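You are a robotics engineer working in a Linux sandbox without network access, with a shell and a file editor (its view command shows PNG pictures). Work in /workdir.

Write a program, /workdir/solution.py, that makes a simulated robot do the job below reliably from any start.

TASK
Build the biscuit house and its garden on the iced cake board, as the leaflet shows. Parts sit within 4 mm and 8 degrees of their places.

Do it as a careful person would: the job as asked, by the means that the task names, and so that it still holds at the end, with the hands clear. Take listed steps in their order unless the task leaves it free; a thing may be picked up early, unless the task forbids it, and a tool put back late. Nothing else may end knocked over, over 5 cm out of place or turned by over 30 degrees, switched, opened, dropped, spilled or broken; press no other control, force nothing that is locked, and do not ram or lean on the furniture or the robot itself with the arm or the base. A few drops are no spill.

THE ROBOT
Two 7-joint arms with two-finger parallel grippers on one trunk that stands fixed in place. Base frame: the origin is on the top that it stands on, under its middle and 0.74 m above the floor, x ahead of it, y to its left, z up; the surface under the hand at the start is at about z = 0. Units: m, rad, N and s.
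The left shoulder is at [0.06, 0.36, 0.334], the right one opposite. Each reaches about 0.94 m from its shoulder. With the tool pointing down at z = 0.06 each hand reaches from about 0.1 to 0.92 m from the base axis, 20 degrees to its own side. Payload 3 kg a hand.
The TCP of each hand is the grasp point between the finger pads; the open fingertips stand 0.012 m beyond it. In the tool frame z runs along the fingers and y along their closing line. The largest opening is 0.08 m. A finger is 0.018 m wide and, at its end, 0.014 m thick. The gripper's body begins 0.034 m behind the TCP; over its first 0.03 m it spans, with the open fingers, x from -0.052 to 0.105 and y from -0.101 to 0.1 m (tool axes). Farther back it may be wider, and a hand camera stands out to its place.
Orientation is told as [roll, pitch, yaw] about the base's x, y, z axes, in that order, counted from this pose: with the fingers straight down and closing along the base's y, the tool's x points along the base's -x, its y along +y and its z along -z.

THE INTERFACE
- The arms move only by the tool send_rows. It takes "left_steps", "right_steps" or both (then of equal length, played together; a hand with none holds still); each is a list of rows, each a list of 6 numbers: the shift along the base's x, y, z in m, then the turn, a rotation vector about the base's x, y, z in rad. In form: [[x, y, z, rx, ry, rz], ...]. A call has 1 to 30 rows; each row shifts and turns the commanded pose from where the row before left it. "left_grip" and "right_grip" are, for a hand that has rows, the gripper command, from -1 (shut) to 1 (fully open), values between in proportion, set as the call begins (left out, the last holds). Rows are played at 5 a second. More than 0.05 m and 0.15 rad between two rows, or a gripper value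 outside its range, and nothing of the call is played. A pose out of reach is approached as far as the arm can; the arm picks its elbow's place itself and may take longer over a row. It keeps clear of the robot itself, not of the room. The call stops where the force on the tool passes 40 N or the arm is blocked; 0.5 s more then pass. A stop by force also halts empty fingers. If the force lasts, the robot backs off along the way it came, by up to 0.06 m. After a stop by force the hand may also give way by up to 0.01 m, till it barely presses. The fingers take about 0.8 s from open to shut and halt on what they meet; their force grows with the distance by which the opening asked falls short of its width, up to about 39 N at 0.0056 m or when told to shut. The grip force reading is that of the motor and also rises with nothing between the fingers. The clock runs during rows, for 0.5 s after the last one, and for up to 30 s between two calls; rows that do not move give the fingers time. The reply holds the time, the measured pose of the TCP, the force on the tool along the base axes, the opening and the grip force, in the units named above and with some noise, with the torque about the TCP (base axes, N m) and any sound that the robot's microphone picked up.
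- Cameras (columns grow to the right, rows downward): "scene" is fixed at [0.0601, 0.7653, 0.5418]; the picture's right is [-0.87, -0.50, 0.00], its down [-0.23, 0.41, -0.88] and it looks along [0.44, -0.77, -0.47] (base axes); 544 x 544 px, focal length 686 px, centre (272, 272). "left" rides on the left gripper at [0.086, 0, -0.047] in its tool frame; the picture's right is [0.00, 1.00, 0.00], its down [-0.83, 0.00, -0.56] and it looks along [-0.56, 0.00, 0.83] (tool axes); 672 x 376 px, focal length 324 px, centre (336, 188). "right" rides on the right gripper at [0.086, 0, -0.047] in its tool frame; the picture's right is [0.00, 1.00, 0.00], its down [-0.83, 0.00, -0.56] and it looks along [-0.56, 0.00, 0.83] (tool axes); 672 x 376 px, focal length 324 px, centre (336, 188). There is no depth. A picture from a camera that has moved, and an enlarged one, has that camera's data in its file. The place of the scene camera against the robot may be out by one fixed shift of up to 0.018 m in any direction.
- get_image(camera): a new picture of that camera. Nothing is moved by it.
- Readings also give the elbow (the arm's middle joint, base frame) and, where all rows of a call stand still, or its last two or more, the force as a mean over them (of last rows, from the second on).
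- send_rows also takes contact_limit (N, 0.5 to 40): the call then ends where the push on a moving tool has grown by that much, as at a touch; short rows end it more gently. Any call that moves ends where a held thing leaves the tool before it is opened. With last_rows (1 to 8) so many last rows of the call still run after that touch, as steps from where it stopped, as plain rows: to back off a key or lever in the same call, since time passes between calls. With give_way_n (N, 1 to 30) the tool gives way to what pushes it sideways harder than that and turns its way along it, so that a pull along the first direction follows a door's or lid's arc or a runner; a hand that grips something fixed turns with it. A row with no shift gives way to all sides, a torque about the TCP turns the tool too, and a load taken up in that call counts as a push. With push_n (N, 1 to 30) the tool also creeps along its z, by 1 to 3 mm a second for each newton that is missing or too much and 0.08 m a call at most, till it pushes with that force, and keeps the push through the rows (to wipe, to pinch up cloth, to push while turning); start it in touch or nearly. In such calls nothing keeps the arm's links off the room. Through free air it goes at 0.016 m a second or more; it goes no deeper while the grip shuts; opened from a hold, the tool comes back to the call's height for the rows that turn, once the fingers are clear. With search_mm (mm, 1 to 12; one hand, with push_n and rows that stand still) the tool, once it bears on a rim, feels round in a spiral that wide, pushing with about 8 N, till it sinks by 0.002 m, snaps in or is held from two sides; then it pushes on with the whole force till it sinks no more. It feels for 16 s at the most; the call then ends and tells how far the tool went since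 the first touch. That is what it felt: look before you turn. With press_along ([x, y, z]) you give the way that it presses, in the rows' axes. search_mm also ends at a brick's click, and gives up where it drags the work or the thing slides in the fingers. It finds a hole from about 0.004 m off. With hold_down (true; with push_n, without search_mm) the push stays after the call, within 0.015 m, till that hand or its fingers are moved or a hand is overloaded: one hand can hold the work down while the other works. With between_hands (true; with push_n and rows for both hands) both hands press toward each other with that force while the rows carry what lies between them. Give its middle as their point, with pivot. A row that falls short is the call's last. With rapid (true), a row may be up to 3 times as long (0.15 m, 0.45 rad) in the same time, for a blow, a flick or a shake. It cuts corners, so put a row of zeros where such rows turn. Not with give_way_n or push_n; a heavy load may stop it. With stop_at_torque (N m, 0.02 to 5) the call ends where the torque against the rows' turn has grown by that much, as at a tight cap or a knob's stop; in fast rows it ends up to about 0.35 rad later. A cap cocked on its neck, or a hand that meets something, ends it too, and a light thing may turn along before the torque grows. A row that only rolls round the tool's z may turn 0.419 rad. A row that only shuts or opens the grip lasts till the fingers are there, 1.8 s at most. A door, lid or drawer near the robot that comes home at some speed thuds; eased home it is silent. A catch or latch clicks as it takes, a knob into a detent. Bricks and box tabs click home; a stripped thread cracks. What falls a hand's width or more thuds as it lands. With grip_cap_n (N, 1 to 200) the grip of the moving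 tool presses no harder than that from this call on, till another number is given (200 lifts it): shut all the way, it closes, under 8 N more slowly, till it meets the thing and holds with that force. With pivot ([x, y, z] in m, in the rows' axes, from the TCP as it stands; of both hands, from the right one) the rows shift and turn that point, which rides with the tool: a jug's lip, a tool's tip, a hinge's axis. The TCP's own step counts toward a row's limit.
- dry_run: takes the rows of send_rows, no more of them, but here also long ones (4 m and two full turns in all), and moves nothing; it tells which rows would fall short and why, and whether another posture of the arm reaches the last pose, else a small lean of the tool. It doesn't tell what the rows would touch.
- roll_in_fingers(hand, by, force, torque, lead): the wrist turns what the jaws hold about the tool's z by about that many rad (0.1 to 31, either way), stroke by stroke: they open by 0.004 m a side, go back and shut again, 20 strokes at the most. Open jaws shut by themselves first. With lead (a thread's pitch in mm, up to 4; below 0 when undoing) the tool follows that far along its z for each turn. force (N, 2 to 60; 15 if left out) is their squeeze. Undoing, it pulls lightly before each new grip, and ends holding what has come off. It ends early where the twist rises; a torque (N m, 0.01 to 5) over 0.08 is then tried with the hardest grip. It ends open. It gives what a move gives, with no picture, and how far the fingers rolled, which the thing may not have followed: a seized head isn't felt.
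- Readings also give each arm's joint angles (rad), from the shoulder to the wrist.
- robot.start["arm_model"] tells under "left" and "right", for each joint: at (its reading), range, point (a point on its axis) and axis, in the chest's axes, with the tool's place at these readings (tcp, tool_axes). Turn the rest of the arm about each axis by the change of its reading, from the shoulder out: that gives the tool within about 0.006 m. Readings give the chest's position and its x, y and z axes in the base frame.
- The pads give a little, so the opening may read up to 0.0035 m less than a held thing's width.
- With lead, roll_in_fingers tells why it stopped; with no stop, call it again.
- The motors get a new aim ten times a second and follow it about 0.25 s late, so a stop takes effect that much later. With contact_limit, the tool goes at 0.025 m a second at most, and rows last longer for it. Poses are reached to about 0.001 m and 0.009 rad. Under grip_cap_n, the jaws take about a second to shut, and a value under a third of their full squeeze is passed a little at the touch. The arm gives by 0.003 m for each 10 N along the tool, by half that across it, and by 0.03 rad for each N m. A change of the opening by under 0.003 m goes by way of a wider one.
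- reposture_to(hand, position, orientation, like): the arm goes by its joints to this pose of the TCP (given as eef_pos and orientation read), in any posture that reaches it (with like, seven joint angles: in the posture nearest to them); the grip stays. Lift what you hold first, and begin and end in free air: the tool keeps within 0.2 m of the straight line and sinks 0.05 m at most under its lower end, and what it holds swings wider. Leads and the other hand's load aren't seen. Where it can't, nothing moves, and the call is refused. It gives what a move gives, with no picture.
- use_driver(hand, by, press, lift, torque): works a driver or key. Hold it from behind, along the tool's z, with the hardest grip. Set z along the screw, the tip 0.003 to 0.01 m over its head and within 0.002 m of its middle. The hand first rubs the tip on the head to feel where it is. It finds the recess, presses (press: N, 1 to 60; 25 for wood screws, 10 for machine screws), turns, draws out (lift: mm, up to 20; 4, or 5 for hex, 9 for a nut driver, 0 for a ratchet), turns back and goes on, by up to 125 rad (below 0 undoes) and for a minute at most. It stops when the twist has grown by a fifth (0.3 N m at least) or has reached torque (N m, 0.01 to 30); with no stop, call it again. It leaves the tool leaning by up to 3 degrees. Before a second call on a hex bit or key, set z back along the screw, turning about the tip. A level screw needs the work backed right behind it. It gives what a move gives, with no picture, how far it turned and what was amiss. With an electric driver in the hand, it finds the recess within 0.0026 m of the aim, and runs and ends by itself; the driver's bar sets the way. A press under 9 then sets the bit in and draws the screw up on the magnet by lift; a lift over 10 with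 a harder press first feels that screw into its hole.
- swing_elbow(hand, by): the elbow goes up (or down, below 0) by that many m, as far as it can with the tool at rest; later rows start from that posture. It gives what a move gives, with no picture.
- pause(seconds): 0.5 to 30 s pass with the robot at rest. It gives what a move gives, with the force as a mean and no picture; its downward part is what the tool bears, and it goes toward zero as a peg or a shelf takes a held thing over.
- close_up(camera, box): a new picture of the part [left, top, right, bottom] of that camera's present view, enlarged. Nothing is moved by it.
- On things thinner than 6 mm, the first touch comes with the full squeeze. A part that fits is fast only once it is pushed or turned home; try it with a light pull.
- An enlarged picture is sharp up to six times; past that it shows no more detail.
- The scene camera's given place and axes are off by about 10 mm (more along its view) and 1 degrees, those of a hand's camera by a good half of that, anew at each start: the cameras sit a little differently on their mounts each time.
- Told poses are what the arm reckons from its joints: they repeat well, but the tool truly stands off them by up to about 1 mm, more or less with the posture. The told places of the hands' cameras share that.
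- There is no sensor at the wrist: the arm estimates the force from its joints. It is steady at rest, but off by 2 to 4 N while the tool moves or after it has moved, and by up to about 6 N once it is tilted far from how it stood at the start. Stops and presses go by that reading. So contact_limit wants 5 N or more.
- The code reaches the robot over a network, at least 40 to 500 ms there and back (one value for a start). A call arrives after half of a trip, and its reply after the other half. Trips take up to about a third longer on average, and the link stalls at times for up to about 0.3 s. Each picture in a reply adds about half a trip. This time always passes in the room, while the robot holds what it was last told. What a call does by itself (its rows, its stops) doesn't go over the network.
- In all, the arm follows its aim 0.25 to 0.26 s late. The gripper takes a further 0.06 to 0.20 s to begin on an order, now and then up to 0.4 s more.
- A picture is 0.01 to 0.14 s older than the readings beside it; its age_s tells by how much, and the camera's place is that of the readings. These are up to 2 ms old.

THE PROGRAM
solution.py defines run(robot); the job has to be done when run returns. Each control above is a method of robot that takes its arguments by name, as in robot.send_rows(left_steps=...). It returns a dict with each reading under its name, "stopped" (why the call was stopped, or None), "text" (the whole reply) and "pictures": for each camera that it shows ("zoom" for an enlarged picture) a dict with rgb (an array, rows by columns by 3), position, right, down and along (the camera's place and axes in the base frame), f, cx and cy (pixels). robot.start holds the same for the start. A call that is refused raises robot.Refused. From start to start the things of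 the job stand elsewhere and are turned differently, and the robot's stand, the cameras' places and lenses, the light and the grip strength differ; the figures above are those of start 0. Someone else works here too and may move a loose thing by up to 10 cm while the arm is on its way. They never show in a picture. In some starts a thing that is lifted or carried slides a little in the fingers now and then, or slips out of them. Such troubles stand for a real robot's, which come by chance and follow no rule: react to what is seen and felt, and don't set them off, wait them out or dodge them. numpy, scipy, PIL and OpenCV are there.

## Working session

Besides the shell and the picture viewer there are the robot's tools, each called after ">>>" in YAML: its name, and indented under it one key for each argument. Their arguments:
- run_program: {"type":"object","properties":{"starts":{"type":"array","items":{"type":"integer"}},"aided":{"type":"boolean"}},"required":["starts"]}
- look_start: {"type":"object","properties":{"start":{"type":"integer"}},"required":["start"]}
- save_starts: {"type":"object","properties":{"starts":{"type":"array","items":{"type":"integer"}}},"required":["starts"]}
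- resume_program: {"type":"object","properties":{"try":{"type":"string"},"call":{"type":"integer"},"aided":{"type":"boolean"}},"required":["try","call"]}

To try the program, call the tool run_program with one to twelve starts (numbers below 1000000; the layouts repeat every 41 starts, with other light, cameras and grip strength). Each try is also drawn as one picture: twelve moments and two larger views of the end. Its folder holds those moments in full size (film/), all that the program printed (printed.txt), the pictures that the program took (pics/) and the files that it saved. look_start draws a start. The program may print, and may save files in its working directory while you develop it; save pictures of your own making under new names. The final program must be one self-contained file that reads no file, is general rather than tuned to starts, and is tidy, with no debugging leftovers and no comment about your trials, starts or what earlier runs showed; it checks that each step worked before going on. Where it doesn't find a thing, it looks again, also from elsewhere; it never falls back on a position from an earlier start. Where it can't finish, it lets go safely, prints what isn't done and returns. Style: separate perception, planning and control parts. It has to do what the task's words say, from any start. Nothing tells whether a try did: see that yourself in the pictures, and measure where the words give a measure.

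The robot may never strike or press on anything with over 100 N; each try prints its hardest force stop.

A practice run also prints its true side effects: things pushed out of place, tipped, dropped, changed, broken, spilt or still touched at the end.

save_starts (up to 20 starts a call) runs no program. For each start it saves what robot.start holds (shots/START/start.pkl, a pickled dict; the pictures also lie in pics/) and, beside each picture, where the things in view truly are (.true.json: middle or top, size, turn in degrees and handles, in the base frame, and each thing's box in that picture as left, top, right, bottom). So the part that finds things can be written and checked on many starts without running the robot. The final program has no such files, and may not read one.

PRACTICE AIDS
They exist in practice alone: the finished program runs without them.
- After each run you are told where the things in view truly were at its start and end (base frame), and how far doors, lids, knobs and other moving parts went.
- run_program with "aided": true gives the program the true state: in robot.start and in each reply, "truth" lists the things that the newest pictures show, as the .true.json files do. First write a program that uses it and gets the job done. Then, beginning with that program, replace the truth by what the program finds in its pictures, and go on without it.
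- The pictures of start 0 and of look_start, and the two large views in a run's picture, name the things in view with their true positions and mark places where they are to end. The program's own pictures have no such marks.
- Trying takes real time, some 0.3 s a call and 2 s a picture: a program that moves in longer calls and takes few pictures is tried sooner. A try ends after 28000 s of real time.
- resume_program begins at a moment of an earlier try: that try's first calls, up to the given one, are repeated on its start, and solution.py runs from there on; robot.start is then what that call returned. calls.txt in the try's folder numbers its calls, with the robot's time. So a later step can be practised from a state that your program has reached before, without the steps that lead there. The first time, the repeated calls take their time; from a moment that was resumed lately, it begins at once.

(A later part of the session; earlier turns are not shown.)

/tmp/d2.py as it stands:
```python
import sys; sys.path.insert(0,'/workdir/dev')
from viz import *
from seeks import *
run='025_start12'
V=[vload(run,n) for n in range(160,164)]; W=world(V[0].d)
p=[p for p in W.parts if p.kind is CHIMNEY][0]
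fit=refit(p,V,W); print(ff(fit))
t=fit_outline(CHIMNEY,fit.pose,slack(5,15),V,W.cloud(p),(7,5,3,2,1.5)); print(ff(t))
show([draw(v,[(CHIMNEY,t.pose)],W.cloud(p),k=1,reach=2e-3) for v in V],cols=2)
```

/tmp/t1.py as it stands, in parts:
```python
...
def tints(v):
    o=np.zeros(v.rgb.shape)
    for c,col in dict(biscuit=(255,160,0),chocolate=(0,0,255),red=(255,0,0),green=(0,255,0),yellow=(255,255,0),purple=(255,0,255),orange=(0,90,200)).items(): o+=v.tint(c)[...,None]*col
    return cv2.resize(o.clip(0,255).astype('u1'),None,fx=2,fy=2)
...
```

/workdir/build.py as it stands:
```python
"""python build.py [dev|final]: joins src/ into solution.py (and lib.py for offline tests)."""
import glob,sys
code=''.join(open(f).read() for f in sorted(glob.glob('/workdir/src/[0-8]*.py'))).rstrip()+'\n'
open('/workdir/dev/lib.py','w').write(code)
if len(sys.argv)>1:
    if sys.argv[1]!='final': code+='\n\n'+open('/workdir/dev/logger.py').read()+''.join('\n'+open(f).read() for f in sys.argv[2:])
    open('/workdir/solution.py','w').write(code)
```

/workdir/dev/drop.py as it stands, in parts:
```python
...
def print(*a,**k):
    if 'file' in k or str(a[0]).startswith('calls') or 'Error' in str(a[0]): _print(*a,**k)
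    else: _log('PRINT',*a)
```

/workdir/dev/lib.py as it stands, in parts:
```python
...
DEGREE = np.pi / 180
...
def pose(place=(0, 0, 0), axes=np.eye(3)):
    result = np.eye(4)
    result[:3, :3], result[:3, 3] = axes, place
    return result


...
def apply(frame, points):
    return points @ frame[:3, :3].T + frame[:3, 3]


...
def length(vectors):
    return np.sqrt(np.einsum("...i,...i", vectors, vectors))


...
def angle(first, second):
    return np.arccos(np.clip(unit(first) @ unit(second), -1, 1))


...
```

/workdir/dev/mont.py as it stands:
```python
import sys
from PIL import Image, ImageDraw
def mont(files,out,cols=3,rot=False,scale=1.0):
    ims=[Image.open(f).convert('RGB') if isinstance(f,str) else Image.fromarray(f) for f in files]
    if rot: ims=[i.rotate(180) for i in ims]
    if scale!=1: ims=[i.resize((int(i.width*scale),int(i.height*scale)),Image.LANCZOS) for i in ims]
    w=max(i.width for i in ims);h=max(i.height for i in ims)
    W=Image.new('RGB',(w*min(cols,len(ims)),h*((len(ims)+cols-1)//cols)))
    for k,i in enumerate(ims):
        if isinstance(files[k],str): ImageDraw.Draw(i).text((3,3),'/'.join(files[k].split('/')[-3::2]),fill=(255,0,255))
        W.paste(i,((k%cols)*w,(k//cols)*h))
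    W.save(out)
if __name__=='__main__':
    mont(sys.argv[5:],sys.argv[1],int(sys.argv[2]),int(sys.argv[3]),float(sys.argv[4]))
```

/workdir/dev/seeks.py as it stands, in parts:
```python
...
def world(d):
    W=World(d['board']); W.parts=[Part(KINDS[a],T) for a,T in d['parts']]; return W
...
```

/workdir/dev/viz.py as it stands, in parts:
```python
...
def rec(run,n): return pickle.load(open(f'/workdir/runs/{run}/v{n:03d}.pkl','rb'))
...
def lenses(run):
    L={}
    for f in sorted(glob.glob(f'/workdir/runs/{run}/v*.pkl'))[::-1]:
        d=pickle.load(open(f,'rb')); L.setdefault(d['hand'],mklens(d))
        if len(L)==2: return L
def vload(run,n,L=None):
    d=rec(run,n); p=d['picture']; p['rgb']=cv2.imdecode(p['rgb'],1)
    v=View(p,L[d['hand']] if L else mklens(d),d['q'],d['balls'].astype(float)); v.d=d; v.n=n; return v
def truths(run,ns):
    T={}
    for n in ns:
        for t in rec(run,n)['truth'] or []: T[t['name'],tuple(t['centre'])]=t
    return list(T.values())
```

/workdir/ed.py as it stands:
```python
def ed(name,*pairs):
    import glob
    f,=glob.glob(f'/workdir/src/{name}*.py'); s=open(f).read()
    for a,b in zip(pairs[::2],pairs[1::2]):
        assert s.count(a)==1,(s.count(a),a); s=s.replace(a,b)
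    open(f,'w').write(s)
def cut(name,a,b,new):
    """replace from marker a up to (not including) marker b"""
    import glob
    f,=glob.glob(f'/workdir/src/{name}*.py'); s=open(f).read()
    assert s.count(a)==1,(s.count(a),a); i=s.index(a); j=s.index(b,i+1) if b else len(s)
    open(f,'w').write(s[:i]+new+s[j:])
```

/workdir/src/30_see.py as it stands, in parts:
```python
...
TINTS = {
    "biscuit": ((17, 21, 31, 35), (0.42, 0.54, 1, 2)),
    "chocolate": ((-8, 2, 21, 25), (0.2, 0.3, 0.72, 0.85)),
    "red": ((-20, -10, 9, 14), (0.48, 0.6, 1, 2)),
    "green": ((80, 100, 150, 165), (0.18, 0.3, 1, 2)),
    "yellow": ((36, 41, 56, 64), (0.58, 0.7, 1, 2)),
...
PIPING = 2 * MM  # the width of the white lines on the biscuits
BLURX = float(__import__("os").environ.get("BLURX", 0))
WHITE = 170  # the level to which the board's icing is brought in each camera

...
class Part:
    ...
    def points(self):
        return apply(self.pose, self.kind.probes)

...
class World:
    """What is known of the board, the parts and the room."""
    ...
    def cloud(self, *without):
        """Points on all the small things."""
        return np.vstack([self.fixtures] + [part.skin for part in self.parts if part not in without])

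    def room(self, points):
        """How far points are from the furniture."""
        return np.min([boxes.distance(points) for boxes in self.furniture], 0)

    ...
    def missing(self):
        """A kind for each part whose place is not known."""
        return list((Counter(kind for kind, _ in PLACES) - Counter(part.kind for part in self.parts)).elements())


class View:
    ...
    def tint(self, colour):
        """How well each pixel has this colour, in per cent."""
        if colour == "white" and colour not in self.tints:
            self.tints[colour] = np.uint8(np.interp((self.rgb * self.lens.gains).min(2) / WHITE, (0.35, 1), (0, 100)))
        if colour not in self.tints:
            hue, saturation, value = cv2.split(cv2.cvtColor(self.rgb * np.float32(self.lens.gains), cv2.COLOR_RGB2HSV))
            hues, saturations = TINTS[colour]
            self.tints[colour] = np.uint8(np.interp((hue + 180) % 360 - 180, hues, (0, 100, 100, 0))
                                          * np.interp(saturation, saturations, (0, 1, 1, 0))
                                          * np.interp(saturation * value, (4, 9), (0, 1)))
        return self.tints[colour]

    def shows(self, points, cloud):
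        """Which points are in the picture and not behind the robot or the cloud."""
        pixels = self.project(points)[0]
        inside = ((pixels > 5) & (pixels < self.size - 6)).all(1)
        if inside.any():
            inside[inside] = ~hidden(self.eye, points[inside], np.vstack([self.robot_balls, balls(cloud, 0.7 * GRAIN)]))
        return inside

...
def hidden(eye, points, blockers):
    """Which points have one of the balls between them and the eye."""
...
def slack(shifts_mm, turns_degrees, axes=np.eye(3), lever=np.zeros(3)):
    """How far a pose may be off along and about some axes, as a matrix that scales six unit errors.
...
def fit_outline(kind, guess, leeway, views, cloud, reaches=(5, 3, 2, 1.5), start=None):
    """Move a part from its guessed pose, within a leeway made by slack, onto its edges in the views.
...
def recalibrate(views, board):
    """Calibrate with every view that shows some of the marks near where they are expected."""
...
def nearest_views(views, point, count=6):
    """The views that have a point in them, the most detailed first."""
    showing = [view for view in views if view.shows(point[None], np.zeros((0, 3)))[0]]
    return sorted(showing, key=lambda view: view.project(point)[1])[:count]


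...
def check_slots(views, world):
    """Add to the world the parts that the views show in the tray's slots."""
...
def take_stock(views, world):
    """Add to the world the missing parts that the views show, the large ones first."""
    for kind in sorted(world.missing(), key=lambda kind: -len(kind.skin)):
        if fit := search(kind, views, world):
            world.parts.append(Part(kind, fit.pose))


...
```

View /tmp/a.png

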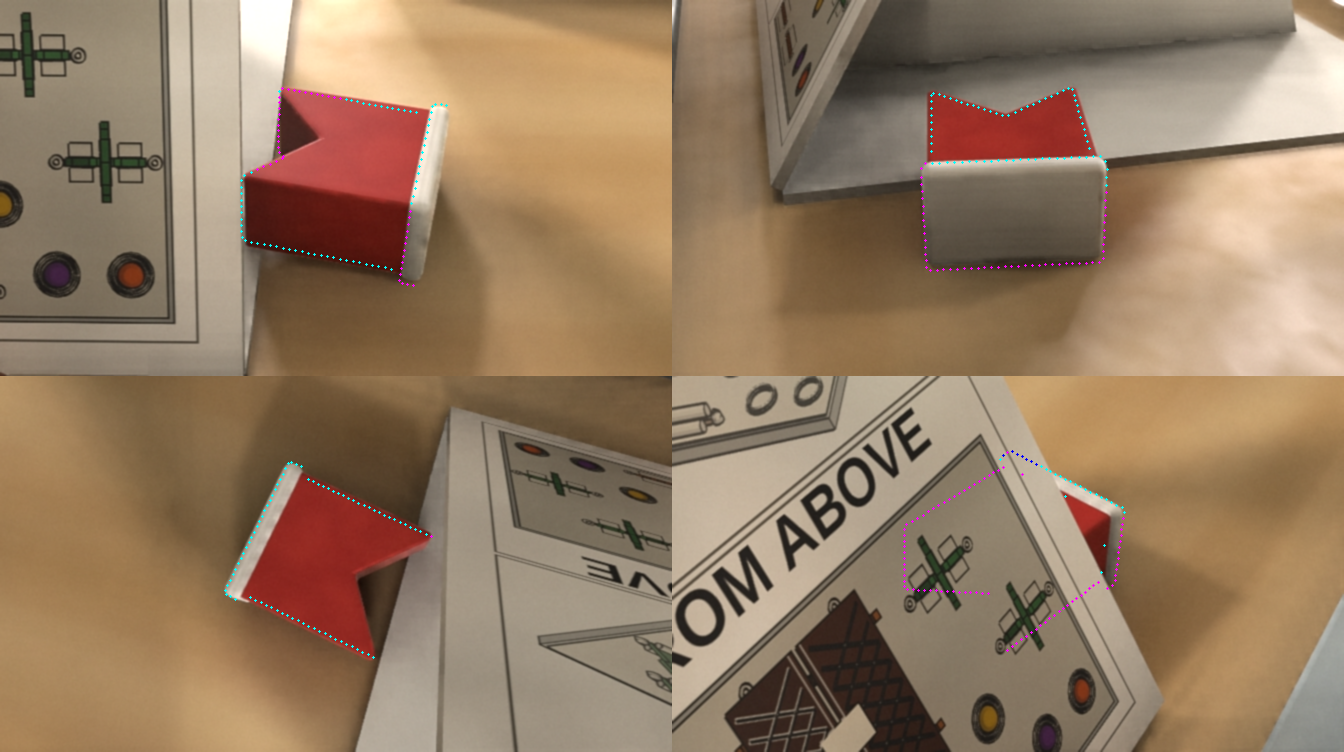

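```bash
cd /workdir && cat src/40_plan.py
```

```text
# ======================================================================================
# Planning
# ======================================================================================
# An option is a generator: it yields its costs, the quickly reckoned ones first, and returns its
# result, or None once it turns out not to work. Only the cheapest option is ever worked on.

HEADWAY = 0.25  # taken off an option's cost for each hard test that it passes, which shortens the search
PATIENCE = 400  # s of reckoning for one choice
GAPE = 16 * MM  # by how much the fingers are wider than a part as they come
EASE = 7 * MM  # and as they leave
APART = 0.12  # how far the hands go straight to and from a part that passes between them
MEETING = np.array([0.36, 0, 0.33])  # where they meet
AS_IT_IS = (np.eye(4),)
SIDESTEPS = [0.07 * Z, 0.16 * Z] + [0.11 * way + rise * Z for way in (X, -X, Y, -Y) for rise in (0, 0.07)]
SPANS = (0.75, 1, 1.3, 1.7, 2.2)  # how far a camera may be from a thing, as a share of the distance wished for


def cheapest(options):
    """The option that is the cheapest of several."""
    heap, spent = [(0, number, option) for number, option in enumerate(options)], 0
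    while heap:
        cost, number, option = heapq.heappop(heap)
        if cost > spent:
            yield cost - spent
            spent = cost
        try:
            heapq.heappush(heap, (cost + next(option), number, option))
        except StopIteration as end:
            if end.value is not None:
                yield cost - spent
                return end.value


def choose(options):
    """The result of the cheapest option that works, or None if none is found in good time."""
    best, deadline = cheapest(options), time.process_time() + PATIENCE
    while time.process_time() < deadline:
        try:
            next(best)
        except StopIteration as end:
            return end.value
    return None


def anyhow(goal):
    return True


@dataclass
class Grip:
    tool: np.ndarray  # in the part's frame
    width: float
    cost: float = 0
    sweep: float = 0  # how far one finger pushes the part along before the other meets it


@dataclass
class Stance:
    """A tool pose at a part, the straight ways to and from it, and the arm's postures before, at and after it."""
    tool: np.ndarray
    opening: float
    way_in: np.ndarray
    way_out: np.ndarray
    postures: np.ndarray
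    goal: np.ndarray = None  # the part's pose once the fingers have shut on it, or let go of it


@dataclass
class Transfer:
    hand: str
    part: Part
    grip: Grip
    taking: Stance
    place: Part = None  # without one, the part is to be put aside
    suits: callable = anyhow  # in a pose for which this holds


def pinching(pads, closing, along):
    """The tool's pose from the middle of its pads and the directions of its fingers."""
    return pose(pads, np.column_stack([np.cross(closing, along), closing, along])) @ pose(-PAD)


@lru_cache(maxsize=None)
def grips(kind):
    """Every way to hold a kind of part, leaving out those that differ only by its symmetry."""
    result = []
    for pinch in kind.pinches:
        closing, point = pinch.closing, np.array(pinch.point) * MM
        for lean, side, short in itertools.product(range(0, 360, 15), (1, -1) if point[0] else (1,), pinch.shallow):
            along = turn(closing * lean * DEGREE) @ -Z
            tool = pinching(point - short * MM * along, side * closing, along)
            if Boxes(PALM + fingers(pinch.width * MM)[4:], tool).distance(kind.skin).min() > 0:
                result.append(Grip(tool, pinch.width * MM, pinch.cost + 0.12 * short))
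    return result


@lru_cache(maxsize=None)
def edge_pinches(kind):
    """The pinches across a plate's edges in which both pads meet it squarely, and about opposite each other."""
    rim, result = along_lines(*kind.solid.vertices[kind.solid.edges[:, :2].T], MM)[0] / MM, []
    for axes in turn(np.outer(range(0, 180, 15), Y * DEGREE)):
        along, _, across = (rim @ axes).T
        for line in np.linspace(across.min() + 3, across.max() - 3, round(np.ptp(across) / 6)):
            narrow, pad, wide = (np.abs(across - line) < half for half in (5, 8, 11))
            slope = max((side * along[wide]).max() - (side * along[narrow]).max() for side in (1, -1))
            low, high = along[pad].min(), along[pad].max()
            first, second = (across[pad & (np.abs(along - end) < 0.6)] for end in (low, high))
            skew = np.abs(first[:, None] - second).min() / (high - low)
            if 20 < high - low < 72 and slope < 2.5 and skew < 0.2:
                cost = abs(line - across.mean()) / 80 + slope / 3 + 4 * skew
                result.append(Pinch(axes @ ((low + high) / 2, 0, line), cost, axes @ X, round(high - low)))
    return result


def edge_grips(part):
    """Ways to hold a fallen plate across its edges, with the fingertips more or less deep; deeper at a raised edge."""
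    under = -Y * np.sign(part.pose[2, 1])
    ways = [(lean, depth) for lean in range(-75, 76, 15) for depth in ((6, 1.5, 0) if abs(lean) <= 30 else (9,))]
    for pinch, (lean, depth), side in itertools.product(edge_pinches(part.kind), ways, (1, -1)):
        slant = np.clip(part.pose[2, :3] @ pinch.closing, -10 / pinch.width, 10 / pinch.width)
        for levelling in (0, slant) if abs(slant) > 0.04 and depth < 6 else (0,):
            closing = unit(pinch.closing + levelling * under)
            along = turn(closing * lean * DEGREE) @ unit(under - levelling * pinch.closing)
            if angle(part.pose[:3, :3] @ along, -Z) < 45 * DEGREE:
                tool = pinching(pinch.point * MM, side * closing, along)
                tips = (Boxes(fingers(0)[:4], tool).corners() @ under).max() - abs(levelling) * (pinch.width / 2 + 14.5) * MM
                cost = pinch.cost + (2 + abs(lean) / 6) / (2 + depth) + 2 * abs(levelling)
                yield Grip(shifted(tool, (depth * MM - tips) * under), pinch.width * MM, cost)


def all_grips(kind):
    return [replace(grip, tool=twin @ grip.tool) for grip in grips(kind) for twin in kind.twins]


def sharing(held, grip):
    """Option: for one hand to come and take a part with a grip, and for the one that held it to leave."""
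    giver = Boxes(PALM + fingers(held.width) + fingers(held.width + EASE), held.tool)
    taker, room = Boxes(PALM + fingers(grip.width + GAPE), grip.tool).skin(7 * MM), 1
    for back, way in itertools.product(np.linspace(0, APART, 9), (-grip.tool[:3, 2], held.tool[:3, 2])):
        room = min(room, giver.distance(taker + back * way).min())
        if room < 6 * MM:
            return None
    yield 4 * max(0, 1 - room / 0.025) ** 2 - HEADWAY
    return grip


def snatches(part):
    """Ways to hold a round part as if it were a ball, with the fingers closing on the level."""
    for yaw, pitch, short, sweep in itertools.product(range(0, 360, 15), range(-30, 46, 15), (3, 7), (0, -25, 25)):
        axes = pointing(yaw, pitch)
        tool = inverse(part.pose) @ pose(part.middle - axes @ (PAD + short * MM * Z), axes)
        yield Grip(tool, part.kind.pinches[0].width * MM, 1 + 0.06 * short + 0.03 * abs(sweep), sweep * MM)


class Space:
    """The free space of one arm, between the room, the parts and the balls of the other arm."""

    def __init__(self, world, arm, other_arm, without):
        """other_arm holds its balls as it stands, and then in the postures that it is about to take."""
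        self.world, self.arm, self.in_sight = world, arm, other_arm[0]
        shoulder, rest = np.split(other_arm, [np.sum(arm.links == 0)], axis=1)
        self.other_arm = np.vstack([*shoulder, *(rest + (0, 0, 0, 0.02))])
        self.tree = cKDTree(world.cloud(*without))
        self.cloud = np.vstack([self.tree.data, apply(world.board, RIMS)])

    def floor_room(self, tool, opening):
        """The least gaps between the hand and what lies under it, and the robot's stand."""
        skin, spare = hand_skin(opening)
        skin = apply(tool, skin)
        return self.world.supports.distance(skin).min(), (self.arm.stand_distance(skin) + spare).min()

    def hand_room(self, tool, opening):
        """The least gap round the hand, by its exact shape; below zero it may be less than told."""
        room = min(*self.floor_room(tool, opening), self.world.room(apply(tool, hand_skin(opening)[0])).min() - 4 * MM)
        if room < 0:
            return room
        x, y, z = tool[:3, :3].T @ self.cloud.T - (tool[:3, 3] @ tool[:3, :3])[:, None]
        by_fingers = (np.abs(x) < 0.02) & (np.abs(y) < opening / 2 + 0.036) & (z < 0.02)
        by_palm = (np.abs(x - 0.03) < 0.095) & (np.abs(y) < 0.115) & (z < -0.022)
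        return Boxes(PALM + fingers(opening), tool).distance(self.cloud[by_fingers | by_palm]).min(initial=min(room, 0.01))

    def ease(self, tool, opening):
        """More room for a hand that is nearly clear: a twist about the vertical and a change of grip, or None."""
        def changes(values):
            return about(apply(tool, PAD), values[0] * Z), about(PAD, values[1] * Y) @ pose(values[2] * X)

        def room(values):
            twist, change = changes(values)
            return min(self.hand_room(twist @ tool @ change, opening), 4 * MM)

        limits, values = np.array([7 * DEGREE, 8 * DEGREE, 3.5 * MM]), np.zeros(3)
        if not (-0.02 if self.floor_room(tool, opening)[1] < 0 else -3 * MM) < room(values) < 2.5 * MM:
            return None
        for share in (0.6, 0.4, 0.15):
            steps = np.array(list(itertools.product((0, -share, share), repeat=3))) * limits
            values = max(np.clip(values + steps, -limits, limits), key=room)
        return changes(values)

    def gaps(self, postures, on_tool, at_work=False):
        """The moving balls' places in each posture and the gap round each. At work, hand_room tells the rest."""
        bulk = self.arm.balls(postures, on_tool)
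        links = np.r_[self.arm.links, np.full(len(on_tool), 6)]
        centres, radii = bulk[:, links > 0, :3], bulk[:, links > 0, 3]

        def to_balls(others):
            return length(centres[:, :, None] - others[:, None, :, :3]) - others[:, None, :, 3]

        gaps = np.minimum(self.world.supports.distance(centres), self.arm.stand_distance(centres))
        low = centres[..., 2] - radii < self.tree.maxes[2] + 0.04
        gaps[low] = np.minimum(gaps[low], self.tree.query(centres[low], eps=0.03, distance_upper_bound=0.11)[0])
        if at_work:
            gaps[:, -len(on_tool):] = 1
        may_meet = links[links > 0, None] >= links[links < 2] + 4
        gaps = np.min([gaps, self.world.room(centres), to_balls(self.other_arm[None]).min(2),
                       to_balls(bulk[:, links < 2]).min(2, initial=1, where=may_meet)], 0) - radii
        for refused in self.arm.refused:
            gaps = np.minimum(gaps, 0.1 * length(postures - refused)[:, None] - 0.015)
        return centres, gaps

    def stance(self, tool, widths, way_in, way_out):
        """Option: to come to a tool pose and to leave it, with the fingers open by widths on the two ways."""
        tilt = angle(tool[:3, 2], -Z)
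        if tilt > 95 * DEGREE:
            return None
        yield tilt ** 2 + sum(np.abs(tool - other).max() < 0.2 and length((tool - other)[:, 3]) < 0.01
                              for other in self.world.misgrips)
        room, on_the_way = 1, [(shifted(tool, share * way), width) for share in (0.15, 0.4, 0.7, 1)
                               for width, way in zip(widths, (way_in, way_out))]
        for passed, width in [(tool, width) for width in np.linspace(max(widths), min(widths), 4)] + on_the_way:
            room = min(room, self.hand_room(passed, width))
            if room < 0.6 * MM:
                return None
        yield 2 * max(0, 1 - room / (4.5 * MM)) ** 2 - HEADWAY
        postures = self.arm.postures(tool)[:8]
        for hope in (-0.06, -0.025, -0.008, np.inf):  # how near to a free posture it must come for the search to go on
            if not len(postures):
                break
            (entries, enters), (exits, leaves) = (self.arm.approach(postures, shifted(tool, way)) for way in (way_in, way_out))
            passed = np.vstack([entries, postures, exits])
            room = self.gaps(passed, PALM_BALLS, at_work=True)[1].min(1).reshape(3, -1).min(0)
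            room = np.where(enters & leaves, room, np.minimum(room, 0) - 0.02)
            costs = self.arm.strain(passed).reshape(3, -1).max(0) + np.maximum(0, 1 - room / 0.03) ** 2
            costs[room < 4 * MM] = np.inf
            if costs.min() < np.inf:
                yield costs.min() - HEADWAY
                return Stance(tool, max(widths), way_in, way_out, passed[costs.argmin()::len(postures)])
            if room.max() < hope:
                break
            yield 0.5
            postures = self.arm.variants(postures[room.argmax()], tool)

    def taking(self, part, grip, twins=None):
        """Option: to take a part from where it is, with a grip or one that is the same by its symmetry."""
        lift = part.pose[:3, 2] * (max(part.kind.sinks, 25) + 35) * MM if part.stands else 0.04 * Z
        span = grip.width + 2 * abs(grip.sweep)

        def coming(tool, gape, from_above):
            yield 0.6 * (gape < GAPE) + 1.5 * from_above
            if not from_above or angle(tool[:3, 2], -Z) > 25 * DEGREE:
                widths = min(span + gape, WIDEST), grip.width
                return (yield from self.stance(tool, widths, lift if from_above else -0.065 * tool[:3, 2], lift))

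        def option(twin, eased):
            yield 0.5 * eased
            swept = Part(part.kind, part.pose @ pose(grip.sweep * (twin @ grip.tool)[:3, 1]))
            if grip.sweep and self.world.floor(swept.points).max() > self.world.floor(part.middle):
                return None
            tool = swept.pose @ twin @ grip.tool
            if changes := self.ease(tool, span + GAPE) if eased else 2 * AS_IT_IS:
                twist, change = changes
                stance = yield from cheapest(coming(twist @ tool @ change, gape, from_above)
                                             for gape in (GAPE, EASE) for from_above in (False, True))
                return stance and replace(stance, goal=twist @ swept.pose)

        return cheapest(option(twin, eased) for twin in twins or part.kind.twins for eased in {False, not part.stands})

    def setting(self, kind, grip, goal, twins=None):
        """Option: to set a held part down in a goal pose or in one that looks the same, or to let it go just above."""
        def option(twin, short):
            yield short
            tool = shifted(goal @ twin @ grip.tool, short * MM * Z)
            widths = grip.width, min(grip.width + EASE, WIDEST)
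            stance = yield from self.stance(tool, widths, (kind.sinks + 45) * MM * Z, -0.07 * tool[:3, 2])
            return stance and replace(stance, goal=goal @ twin)

        return cheapest(option(twin, short) for twin in twins or kind.twins for short in (0, 2, 4))

    def transfer(self, part, grip, place):
        """Option: to take a part and set it down in its place with one grip."""
        tilt = max(min(angle((frame @ twin @ grip.tool)[:3, 2], -Z) for twin in part.kind.twins)
                   for frame in (part.pose, place.pose))
        if tilt > 95 * DEGREE:
            return None
        yield grip.cost + 0.5 * tilt ** 2
        if (yield from self.setting(part.kind, grip, place.pose)):
            taking = yield from self.taking(part, grip)
            return taking and Transfer(self.arm.hand, part, grip, taking, place)

    @cached_property
    def free_spots(self):
        """Level spots with nothing near, spread over the work area from its middle outward."""
        grid = apply(self.world.board, np.insert(np.mgrid[-0.24:0.14:0.01, -0.4:0.5:0.01].reshape(2, -1).T, 2, 0, 1))
        grid[:, 2] = self.world.floor(grid)
        level = np.all([self.world.floor(grid + 0.022 * way) == grid[:, 2] for way in (X + Y, X - Y, Y - X, -X - Y)], 0)
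        grid = grid[level & (self.tree.query(grid)[0] > 0.04)]
        spots = []
        for point in sorted(grid, key=lambda point: length(point - self.world.board[:3, 3])):
            if all(length(point - other) > 0.09 for other in spots):
                spots.append(point)
        return spots

    def laying(self, kind, grip, suits, most_tilt=np.pi):
        """Option: to put a held part on a free spot in a pose that suits, as nearly upright as can be."""
        def on_spot(point, yaw, pitch):
            axes = pointing(yaw, pitch) @ grip.tool[:3, :3].T
            goal = pose(point - axes @ kind.solid.middle * (1, 1, 0) - (kind.skin @ axes[2]).min() * Z, axes)
            points = apply(goal, kind.probes)
            room = min(self.tree.query(points)[0].min(), self.world.room(points).min(), self.arm.stand_distance(points).min())
            if room > 0.012 and (self.world.floor(points) == point[2]).all() and suits(goal):
                return (yield from self.setting(kind, grip, goal, AS_IT_IS))

        def leaning(pitch):
            yield 6 * tilts[pitch]
            spots = self.free_spots[:20 if kind.is_plate else 8]
            return (yield from cheapest(on_spot(point, yaw, pitch) for point in spots for yaw in range(0, 360, 45)))

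        tilts = {pitch: angle(pointing(0, pitch) @ grip.tool[2, :3], Z) for pitch in range(-60, 61, 15)}
        return cheapest(leaning(pitch) for pitch in tilts if tilts[pitch] <= most_tilt)

    def aside(self, kind, grip, suits):
        """Option: to put a held part aside in a pose that suits; a plate goes into an empty slot, or else on its foot."""
        def in_slot(slot):
            yield slot.kind is not kind
            points = apply(slot.pose, kind.probes[kind.probes[:, 2] > 20 * MM])
            if self.tree.query(points)[0].min() > 8 * MM:
                stance = yield from self.setting(kind, grip, slot.pose)
                return stance if stance and suits(slot.pose) else None

        def on_its_foot():
            yield 4
            return (yield from self.laying(kind, grip, suits, 5 * DEGREE))

        if kind.is_plate:
            return cheapest([*map(in_slot, self.world.slots), on_its_foot()])
        return self.laying(kind, grip, suits)

    def regrip(self, part, grip, suits, twins=None):
        """Option: to take a part and put it aside in a pose that suits."""
        yield grip.cost + 2 * angle(grip.tool[:3, 2], -Z)
        taking = yield from self.taking(part, grip, twins)
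        if taking and (yield from self.aside(part.kind, grip, suits)):
            return Transfer(self.arm.hand, part, grip, taking, suits=suits)

    def viewpoint(self, posture, points, wish, distance):
        """Option: a posture from which the camera sees points; wish gives the cost of each direction of view."""
        blockers = np.vstack([self.in_sight, balls(self.tree.data, 0.7 * GRAIN)])
        blockers = blockers[cKDTree(points).query(blockers[:, :3], distance_upper_bound=0.02)[0] > 0.012]
        on_tool = np.vstack([PALM_BALLS, finger_balls(WIDEST), finger_balls(0.02)])

        def option(bearing, dip, span):
            axes = pointing(bearing, dip - angle(CAMERA[:3, 2], -X) / DEGREE)
            direction = axes @ CAMERA[:3, 2]
            yield wish(direction) + abs(np.log(span))
            eye = points.mean(0) - span * distance * direction
            tool = pose(eye - axes @ CAMERA[:3, 3], axes)
            yield 3 * hidden(eye, points, blockers).mean()
            found = self.arm.postures(tool)[:8]
            found = found[self.gaps(found, on_tool)[1].min(1) > 0.025] if len(found) else found
            if len(found):
                costs = 0.5 * self.arm.strain(found) + 0.03 * np.abs(found - posture).max(1)
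                yield costs.min() - HEADWAY
                return (self.arm.hand, found[costs.argmin()]) if self.route(posture, found[costs.argmin()], on_tool, 2) else None

        return cheapest(itertools.starmap(option, itertools.product(range(0, 360, 15), range(10, 86, 15), SPANS)))

    def route(self, start, end, on_tool, effort=4):
        """Postures that lead from start to end with the joints turning evenly between them, or None.

        With more effort it tries more detours and narrower gaps.
        """
        places, gaps = self.gaps(np.array([start, end]), on_tool)

        def free(postures, margin):
            centres, room = self.gaps(postures, on_tool)
            near_ends = gaps - 2 * MM + 0.3 * np.maximum(0, length(centres[:, None] - places) - 0.05)
            return (room > np.minimum(margin, near_ends.min(1))).all(1)

        def passable(first, second, margin):
            way = np.linspace(first, second, 2 + int(np.abs(second - first) @ (30, 30, 20, 25, 12, 14, 6)))
            return free(way[len(way) // 8::len(way) // 4 + 1], margin).all() and free(way, margin).all()

        stops = [start, end, PARKED]
        for posture, by in itertools.product((start, end), SIDESTEPS):
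            stops.append(self.arm.approach(posture[None], shifted(self.arm.tool(posture), by), margin=0.15)[0][0])
        stops = np.array(stops)
        for margin, extra in ((0.03, 0), (0.022, 30), (0.014, 40), (0.008, 40))[:effort]:
            first, second = RANDOM.choice(stops, (2, 8 * extra + 1))
            between = first + RANDOM.random((len(first), 1)) * (second - first + 0.5 * RANDOM.normal(size=first.shape))
            between = np.clip(between, self.arm.range[0] + 0.15, self.arm.range[1] - 0.15)
            stops = np.vstack([stops, between[free(between, margin)][:extra]])
            heap, unreached = [(0, 0, [0])], set(np.flatnonzero(free(stops, margin)))
            while heap:
                _, cost, path = heapq.heappop(heap)
                if path[-1] not in unreached or len(path) > 1 and not passable(*stops[path[-2:]], margin):
                    continue
                if path[-1] == 1:
                    return list(stops[path[1:]])
                unreached.remove(path[-1])
                for node in unreached:
                    further = cost + 0.3 + length(stops[node] - stops[path[-1]])
                    heapq.heappush(heap, (further + 1.5 * length(end - stops[node]), further, path + [node]))
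        return None


def handover(giver, taker, part, held, place):
    """How to pass a held part to the other hand so that it can be set down: a Stance and a Transfer, or None."""
    def meeting(grip, turns):
        yield 0.1 * length(turns)
        first, second = held.tool[:3, 2], grip.tool[:3, 2]
        inward = unit(taker.arm.points[0] - giver.arm.points[0])
        upright = Rotation.align_vectors([-Z, inward], unit(np.array([first + second, first - second])))[0]
        axes = turn(turns) @ upright.as_matrix()
        frame = pose(MEETING - axes @ part.kind.solid.middle, axes)
        widths = held.width, min(held.width + EASE, WIDEST)
        giving = yield from giver.stance(frame @ held.tool, widths, 0 * Z, -APART * axes @ first)
        if giving:
            beside = Space(taker.world, taker.arm, giver.arm.balls(giving.postures, PALM_BALLS[:0]), [part])
            taking = yield from beside.stance(frame @ grip.tool, (grip.width + GAPE, grip.width), -APART * axes @ second, 0 * Z)
            return taking and (giving, Transfer(taker.arm.hand, part, grip, replace(taking, goal=frame), place))

    def option(grip, direct):
        yield grip.cost + 3 * (not direct)
        setting = taker.setting(part.kind, grip, place.pose) if direct else taker.aside(part.kind, grip, anyhow)
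        if (yield from sharing(held, grip)) and (yield from setting):
            turns = np.array(list(itertools.product((0, -25, 25), (0, -25, 25), (0, -35, 35, -70, 70)))) * DEGREE
            return choose(meeting(grip, one) for one in turns)

    return choose(option(grip, direct) for grip in all_grips(part.kind) for direct in {False, bool(place)})


def plan_transfer(spaces, place):
    """Choose a part, a hand and a grip that fill a place, or else that put the part where it is better taken from.

    spaces holds, for each part that may be used, the free spaces of both arms without it.
    """
    def direct(parts):
        return choose(space.transfer(stand_in, grip, place) for part, stand_in in parts
                      for space in spaces[part] for grip in grips(place.kind))

    def is_better(part, verdicts, goal):
        tilt, key = angle(goal[:3, 2], Z), tuple(np.round(part.kind.middle(goal)[:2], 2))
        if not part.kind.is_plate and angle(part.pose[:3, 2], Z) > 50 * DEGREE:
            return tilt < angle(part.pose[:3, 2], Z) - 50 * DEGREE
        if tilt < 20 * DEGREE and key not in verdicts:
            verdicts[key] = direct([(part, Part(part.kind, goal))])
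        return tilt < 20 * DEGREE and verdicts[key]

    def with_both_hands(part, grip, giver, taker):
        yield grip.cost
        taking = yield from giver.taking(part, grip, AS_IT_IS)
        if taking:
            held = replace(grip, tool=inverse(taking.goal) @ taking.tool)
            yield 0 if handover(giver, taker, part, held, place) else 1.5
            return Transfer(giver.arm.hand, part, grip, taking)

    suits = {part: partial(is_better, part, {}) for part in spaces}
    transfer = (direct(zip(spaces, spaces))
                or choose(space.regrip(part, grip, suits[part])
                          for part in spaces for space in spaces[part] for grip in grips(place.kind))
                or choose(with_both_hands(part, grip, *pair) for part in spaces if part.kind.is_plate
                          for grip in (*edge_grips(part), *all_grips(part.kind))
                          for pair in itertools.permutations(spaces[part])))
    return transfer and replace(transfer, place=place)


def plan_removal(spaces, part, *others):
    """Choose a hand and a grip that take a part well away from where it is, and from others."""
    def is_away(goal):
        return all(length(part.kind.middle(goal) - one.middle) > 0.05 + part.kind.radius + one.kind.radius
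                   for one in (part, *others))

    ways = [(grip, None) for grip in grips(part.kind)]
    if part.kind.is_round:
        ways += [(grip, AS_IT_IS) for grip in snatches(part)]
    return choose(space.regrip(part, grip, is_away, twins) for space in spaces for grip, twins in ways)


def crowding(part, place, other):
    """How likely it is that one part hinders the hand in bringing another to its place."""
    return other.skin[:, 2].max() - min(length(other.middle - one.middle) for one in [part] + [place] * (not other.stands))


def lies_over(upper, lower):
    """Whether one part or place is in the way of another that goes straight up or down."""
    near = cKDTree(lower.skin[:, :2]).query(upper.skin[:, :2], distance_upper_bound=3 * MM)[0] < np.inf
    return (upper.skin[near, 2] > lower.skin[:, 2].min()).any()
```

```bash
cd /workdir && cat > /tmp/e.py <<'E'
from ed import *
ed('40','''            yield 3 * hidden(eye, points, blockers).mean()
''','''            yield 3 * hidden(eye, points, blockers).mean() + 12 * np.mean(self.world.room(np.linspace(eye, points[:8], 12)) < 0)
''')
cut('30','''        if colour == "white" and colour not in self.tints:''','''    def shows(''','''        if colour not in self.tints:
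            hue, saturation, value = cv2.split(cv2.cvtColor(self.rgb * np.float32(self.lens.gains), cv2.COLOR_RGB2HSV))
            if colour == "white":
                share = np.maximum(np.interp((1 - saturation) * value / WHITE, (0.35, 1), (0, 1)),
                                   np.interp(saturation, (0.15, 0.3), (0.6, 0)))
            else:
                hues, saturations = TINTS[colour]
                share = (np.interp((hue + 180) % 360 - 180, hues, (0, 1, 1, 0))
                         * np.interp(saturation, saturations, (0, 1, 1, 0)) * np.interp(saturation * value, (4, 9), (0, 1)))
            self.tints[colour] = np.uint8(100 * share)
        return self.tints[colour]

''')
E
python - < /tmp/e.py; python build.py; BLURX=2 python /tmp/d2.py; cat > dev/evalstock.py <<'E'
import sys,time; sys.path.insert(0,'/workdir/dev')
from viz import *
verbose='-v' in sys.argv
for f in sorted(sum([glob.glob(f'/workdir/runs/{a}') for a in sys.argv[1:] if a[0]!='-'],[])):
    run=f.split('/')[-1]
    N=[n for n in range(len(glob.glob(f'/workdir/runs/{run}/v*.pkl'))) if n<40 and not rec(run,n)['parts']]
    L=lenses(run); V=[vload(run,n,L) for n in N[2:]]; W=World(recalibrate(V,V[-1].d["board"])); T=truths(run,N)
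    t=time.time(); check_slots(V,W); t1=time.time(); take_stock(V,W); print(run,'%.0fs %.0fs'%(t1-t,time.time()-t1),'missing',[k.name for k in W.missing()],end=' ')
    E=[];out=[];S=[]
    for p in W.parts:
        sk=apply(p.pose,p.kind.skin); c=(sk.max(0)+sk.min(0))/2
        t=min([t for t in T if p.kind.name in t['name']],key=lambda t:length(c-t['centre']),default=None)
        if t is None: continue
        f=fit_outline(p.kind,p.pose,slack(.1,.1),nearest_views(V,p.middle),W.cloud(p),(1.5,))
        e=((c-t['centre'])*1e3).round(1); tilt=angle(p.pose[:3,2],Z)/DEGREE; E.append(e); S.append(f.support)
        if verbose or abs(e).max()>2.5 or f.support<.7 or abs(tilt-t['tilt'])>4: out.append(' '.join(map(str,('  %-16s'%p.kind.name,e,'tilt %.1f/%s'%(tilt,t['tilt']),'sup %.2f n %d r %.2f'%(f.support,f.count,f.roughness)))))
    print('rms',np.sqrt(np.mean(np.square(E),0)).round(2),'sup %.3f'%np.mean(S),flush=True); [print(o) for o in out]
E
(BLURX=0 timeout 550 python dev/evalstock.py "023_*" "025_*" > /tmp/s0.txt &  BLURX=2 timeout 550 python dev/evalstock.py "023_*" "025_*" > /tmp/s2.txt; wait); cat /tmp/s0.txt; echo ======; cat /tmp/s2.txt
```

```text
[577.6  -5.2  10.8] [ 90.   -0.  -12.2] sup 0.67 n 261 rough 0.50 doubt 0.51
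[576.9  -4.5  14.6] [ 94.3  -0.4 -11.1] sup 0.74 n 304 rough 0.45 doubt 0.69
023_start21 5s 25s missing [] rms [0.88 0.37 0.64] sup 0.924
023_start25 5s 19s missing [] rms [0.66 0.68 0.62] sup 0.942
023_start28 6s 21s missing [] rms [0.75 0.32 0.5 ] sup 0.894
023_start35 3s 18s missing [] rms [0.77 0.68 0.48] sup 0.936
023_start38 3s 23s missing [] rms [0.47 0.44 0.53] sup 0.926
023_start39 4s 20s missing [] rms [0.61 0.52 0.51] sup 0.940
023_start7 3s 22s missing [] rms [0.75 0.57 0.77] sup 0.936
025_start12 4s 22s missing [] rms [0.72 0.49 0.59] sup 0.941
025_start15 3s 21s missing [] rms [0.2  1.04 0.68] sup 0.947
025_start19 5s 21s missing [] rms [0.86 0.68 0.83] sup 0.916
025_start20 3s 20s missing [] rms [0.89 0.76 0.61] sup 0.943
025_start23 3s 24s missing [] rms [0.2  0.48 0.53] sup 0.941
025_start27 2s 23s missing [] rms [0.52 0.31 0.51] sup 0.940
======
023_start21 4s 26s missing [] rms [0.88 0.36 0.63] sup 0.924
023_start25 4s 19s missing [] rms [0.66 0.69 0.61] sup 0.941
023_start28 6s 20s missing [] rms [0.74 0.32 0.51] sup 0.895
023_start35 4s 19s missing [] rms [0.79 0.68 0.48] sup 0.938
023_start38 4s 23s missing [] rms [0.47 0.45 0.53] sup 0.929
023_start39 4s 20s missing [] rms [0.59 0.52 0.51] sup 0.939
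023_start7 2s 22s missing [] rms [0.75 0.57 0.78] sup 0.936
025_start12 3s 23s missing [] rms [0.72 0.49 0.59] sup 0.940
025_start15 3s 20s missing [] rms [0.2  1.04 0.68] sup 0.948
025_start19 4s 23s missing [] rms [0.86 0.66 0.83] sup 0.916
025_start20 3s 20s missing [] rms [0.87 0.76 0.62] sup 0.944
025_start23 3s 25s missing [] rms [0.2  0.49 0.52] sup 0.942
025_start27 2s 22s missing [] rms [0.53 0.31 0.5 ] sup 0.942
```

```bash
cd /workdir && cat > /tmp/e.py <<'E'
from ed import *
ed('30','BLURX))','HALO))','''BLURX = float(__import__("os").environ.get("BLURX", 0))
''','''HALO = 2  # and by how many pixels they look wider
''')
E
python - < /tmp/e.py; python build.py; python build.py dev; df -h /workdir | tail -1
```

```text
/dev/vda        252G  5.9G   76G   8% /
```

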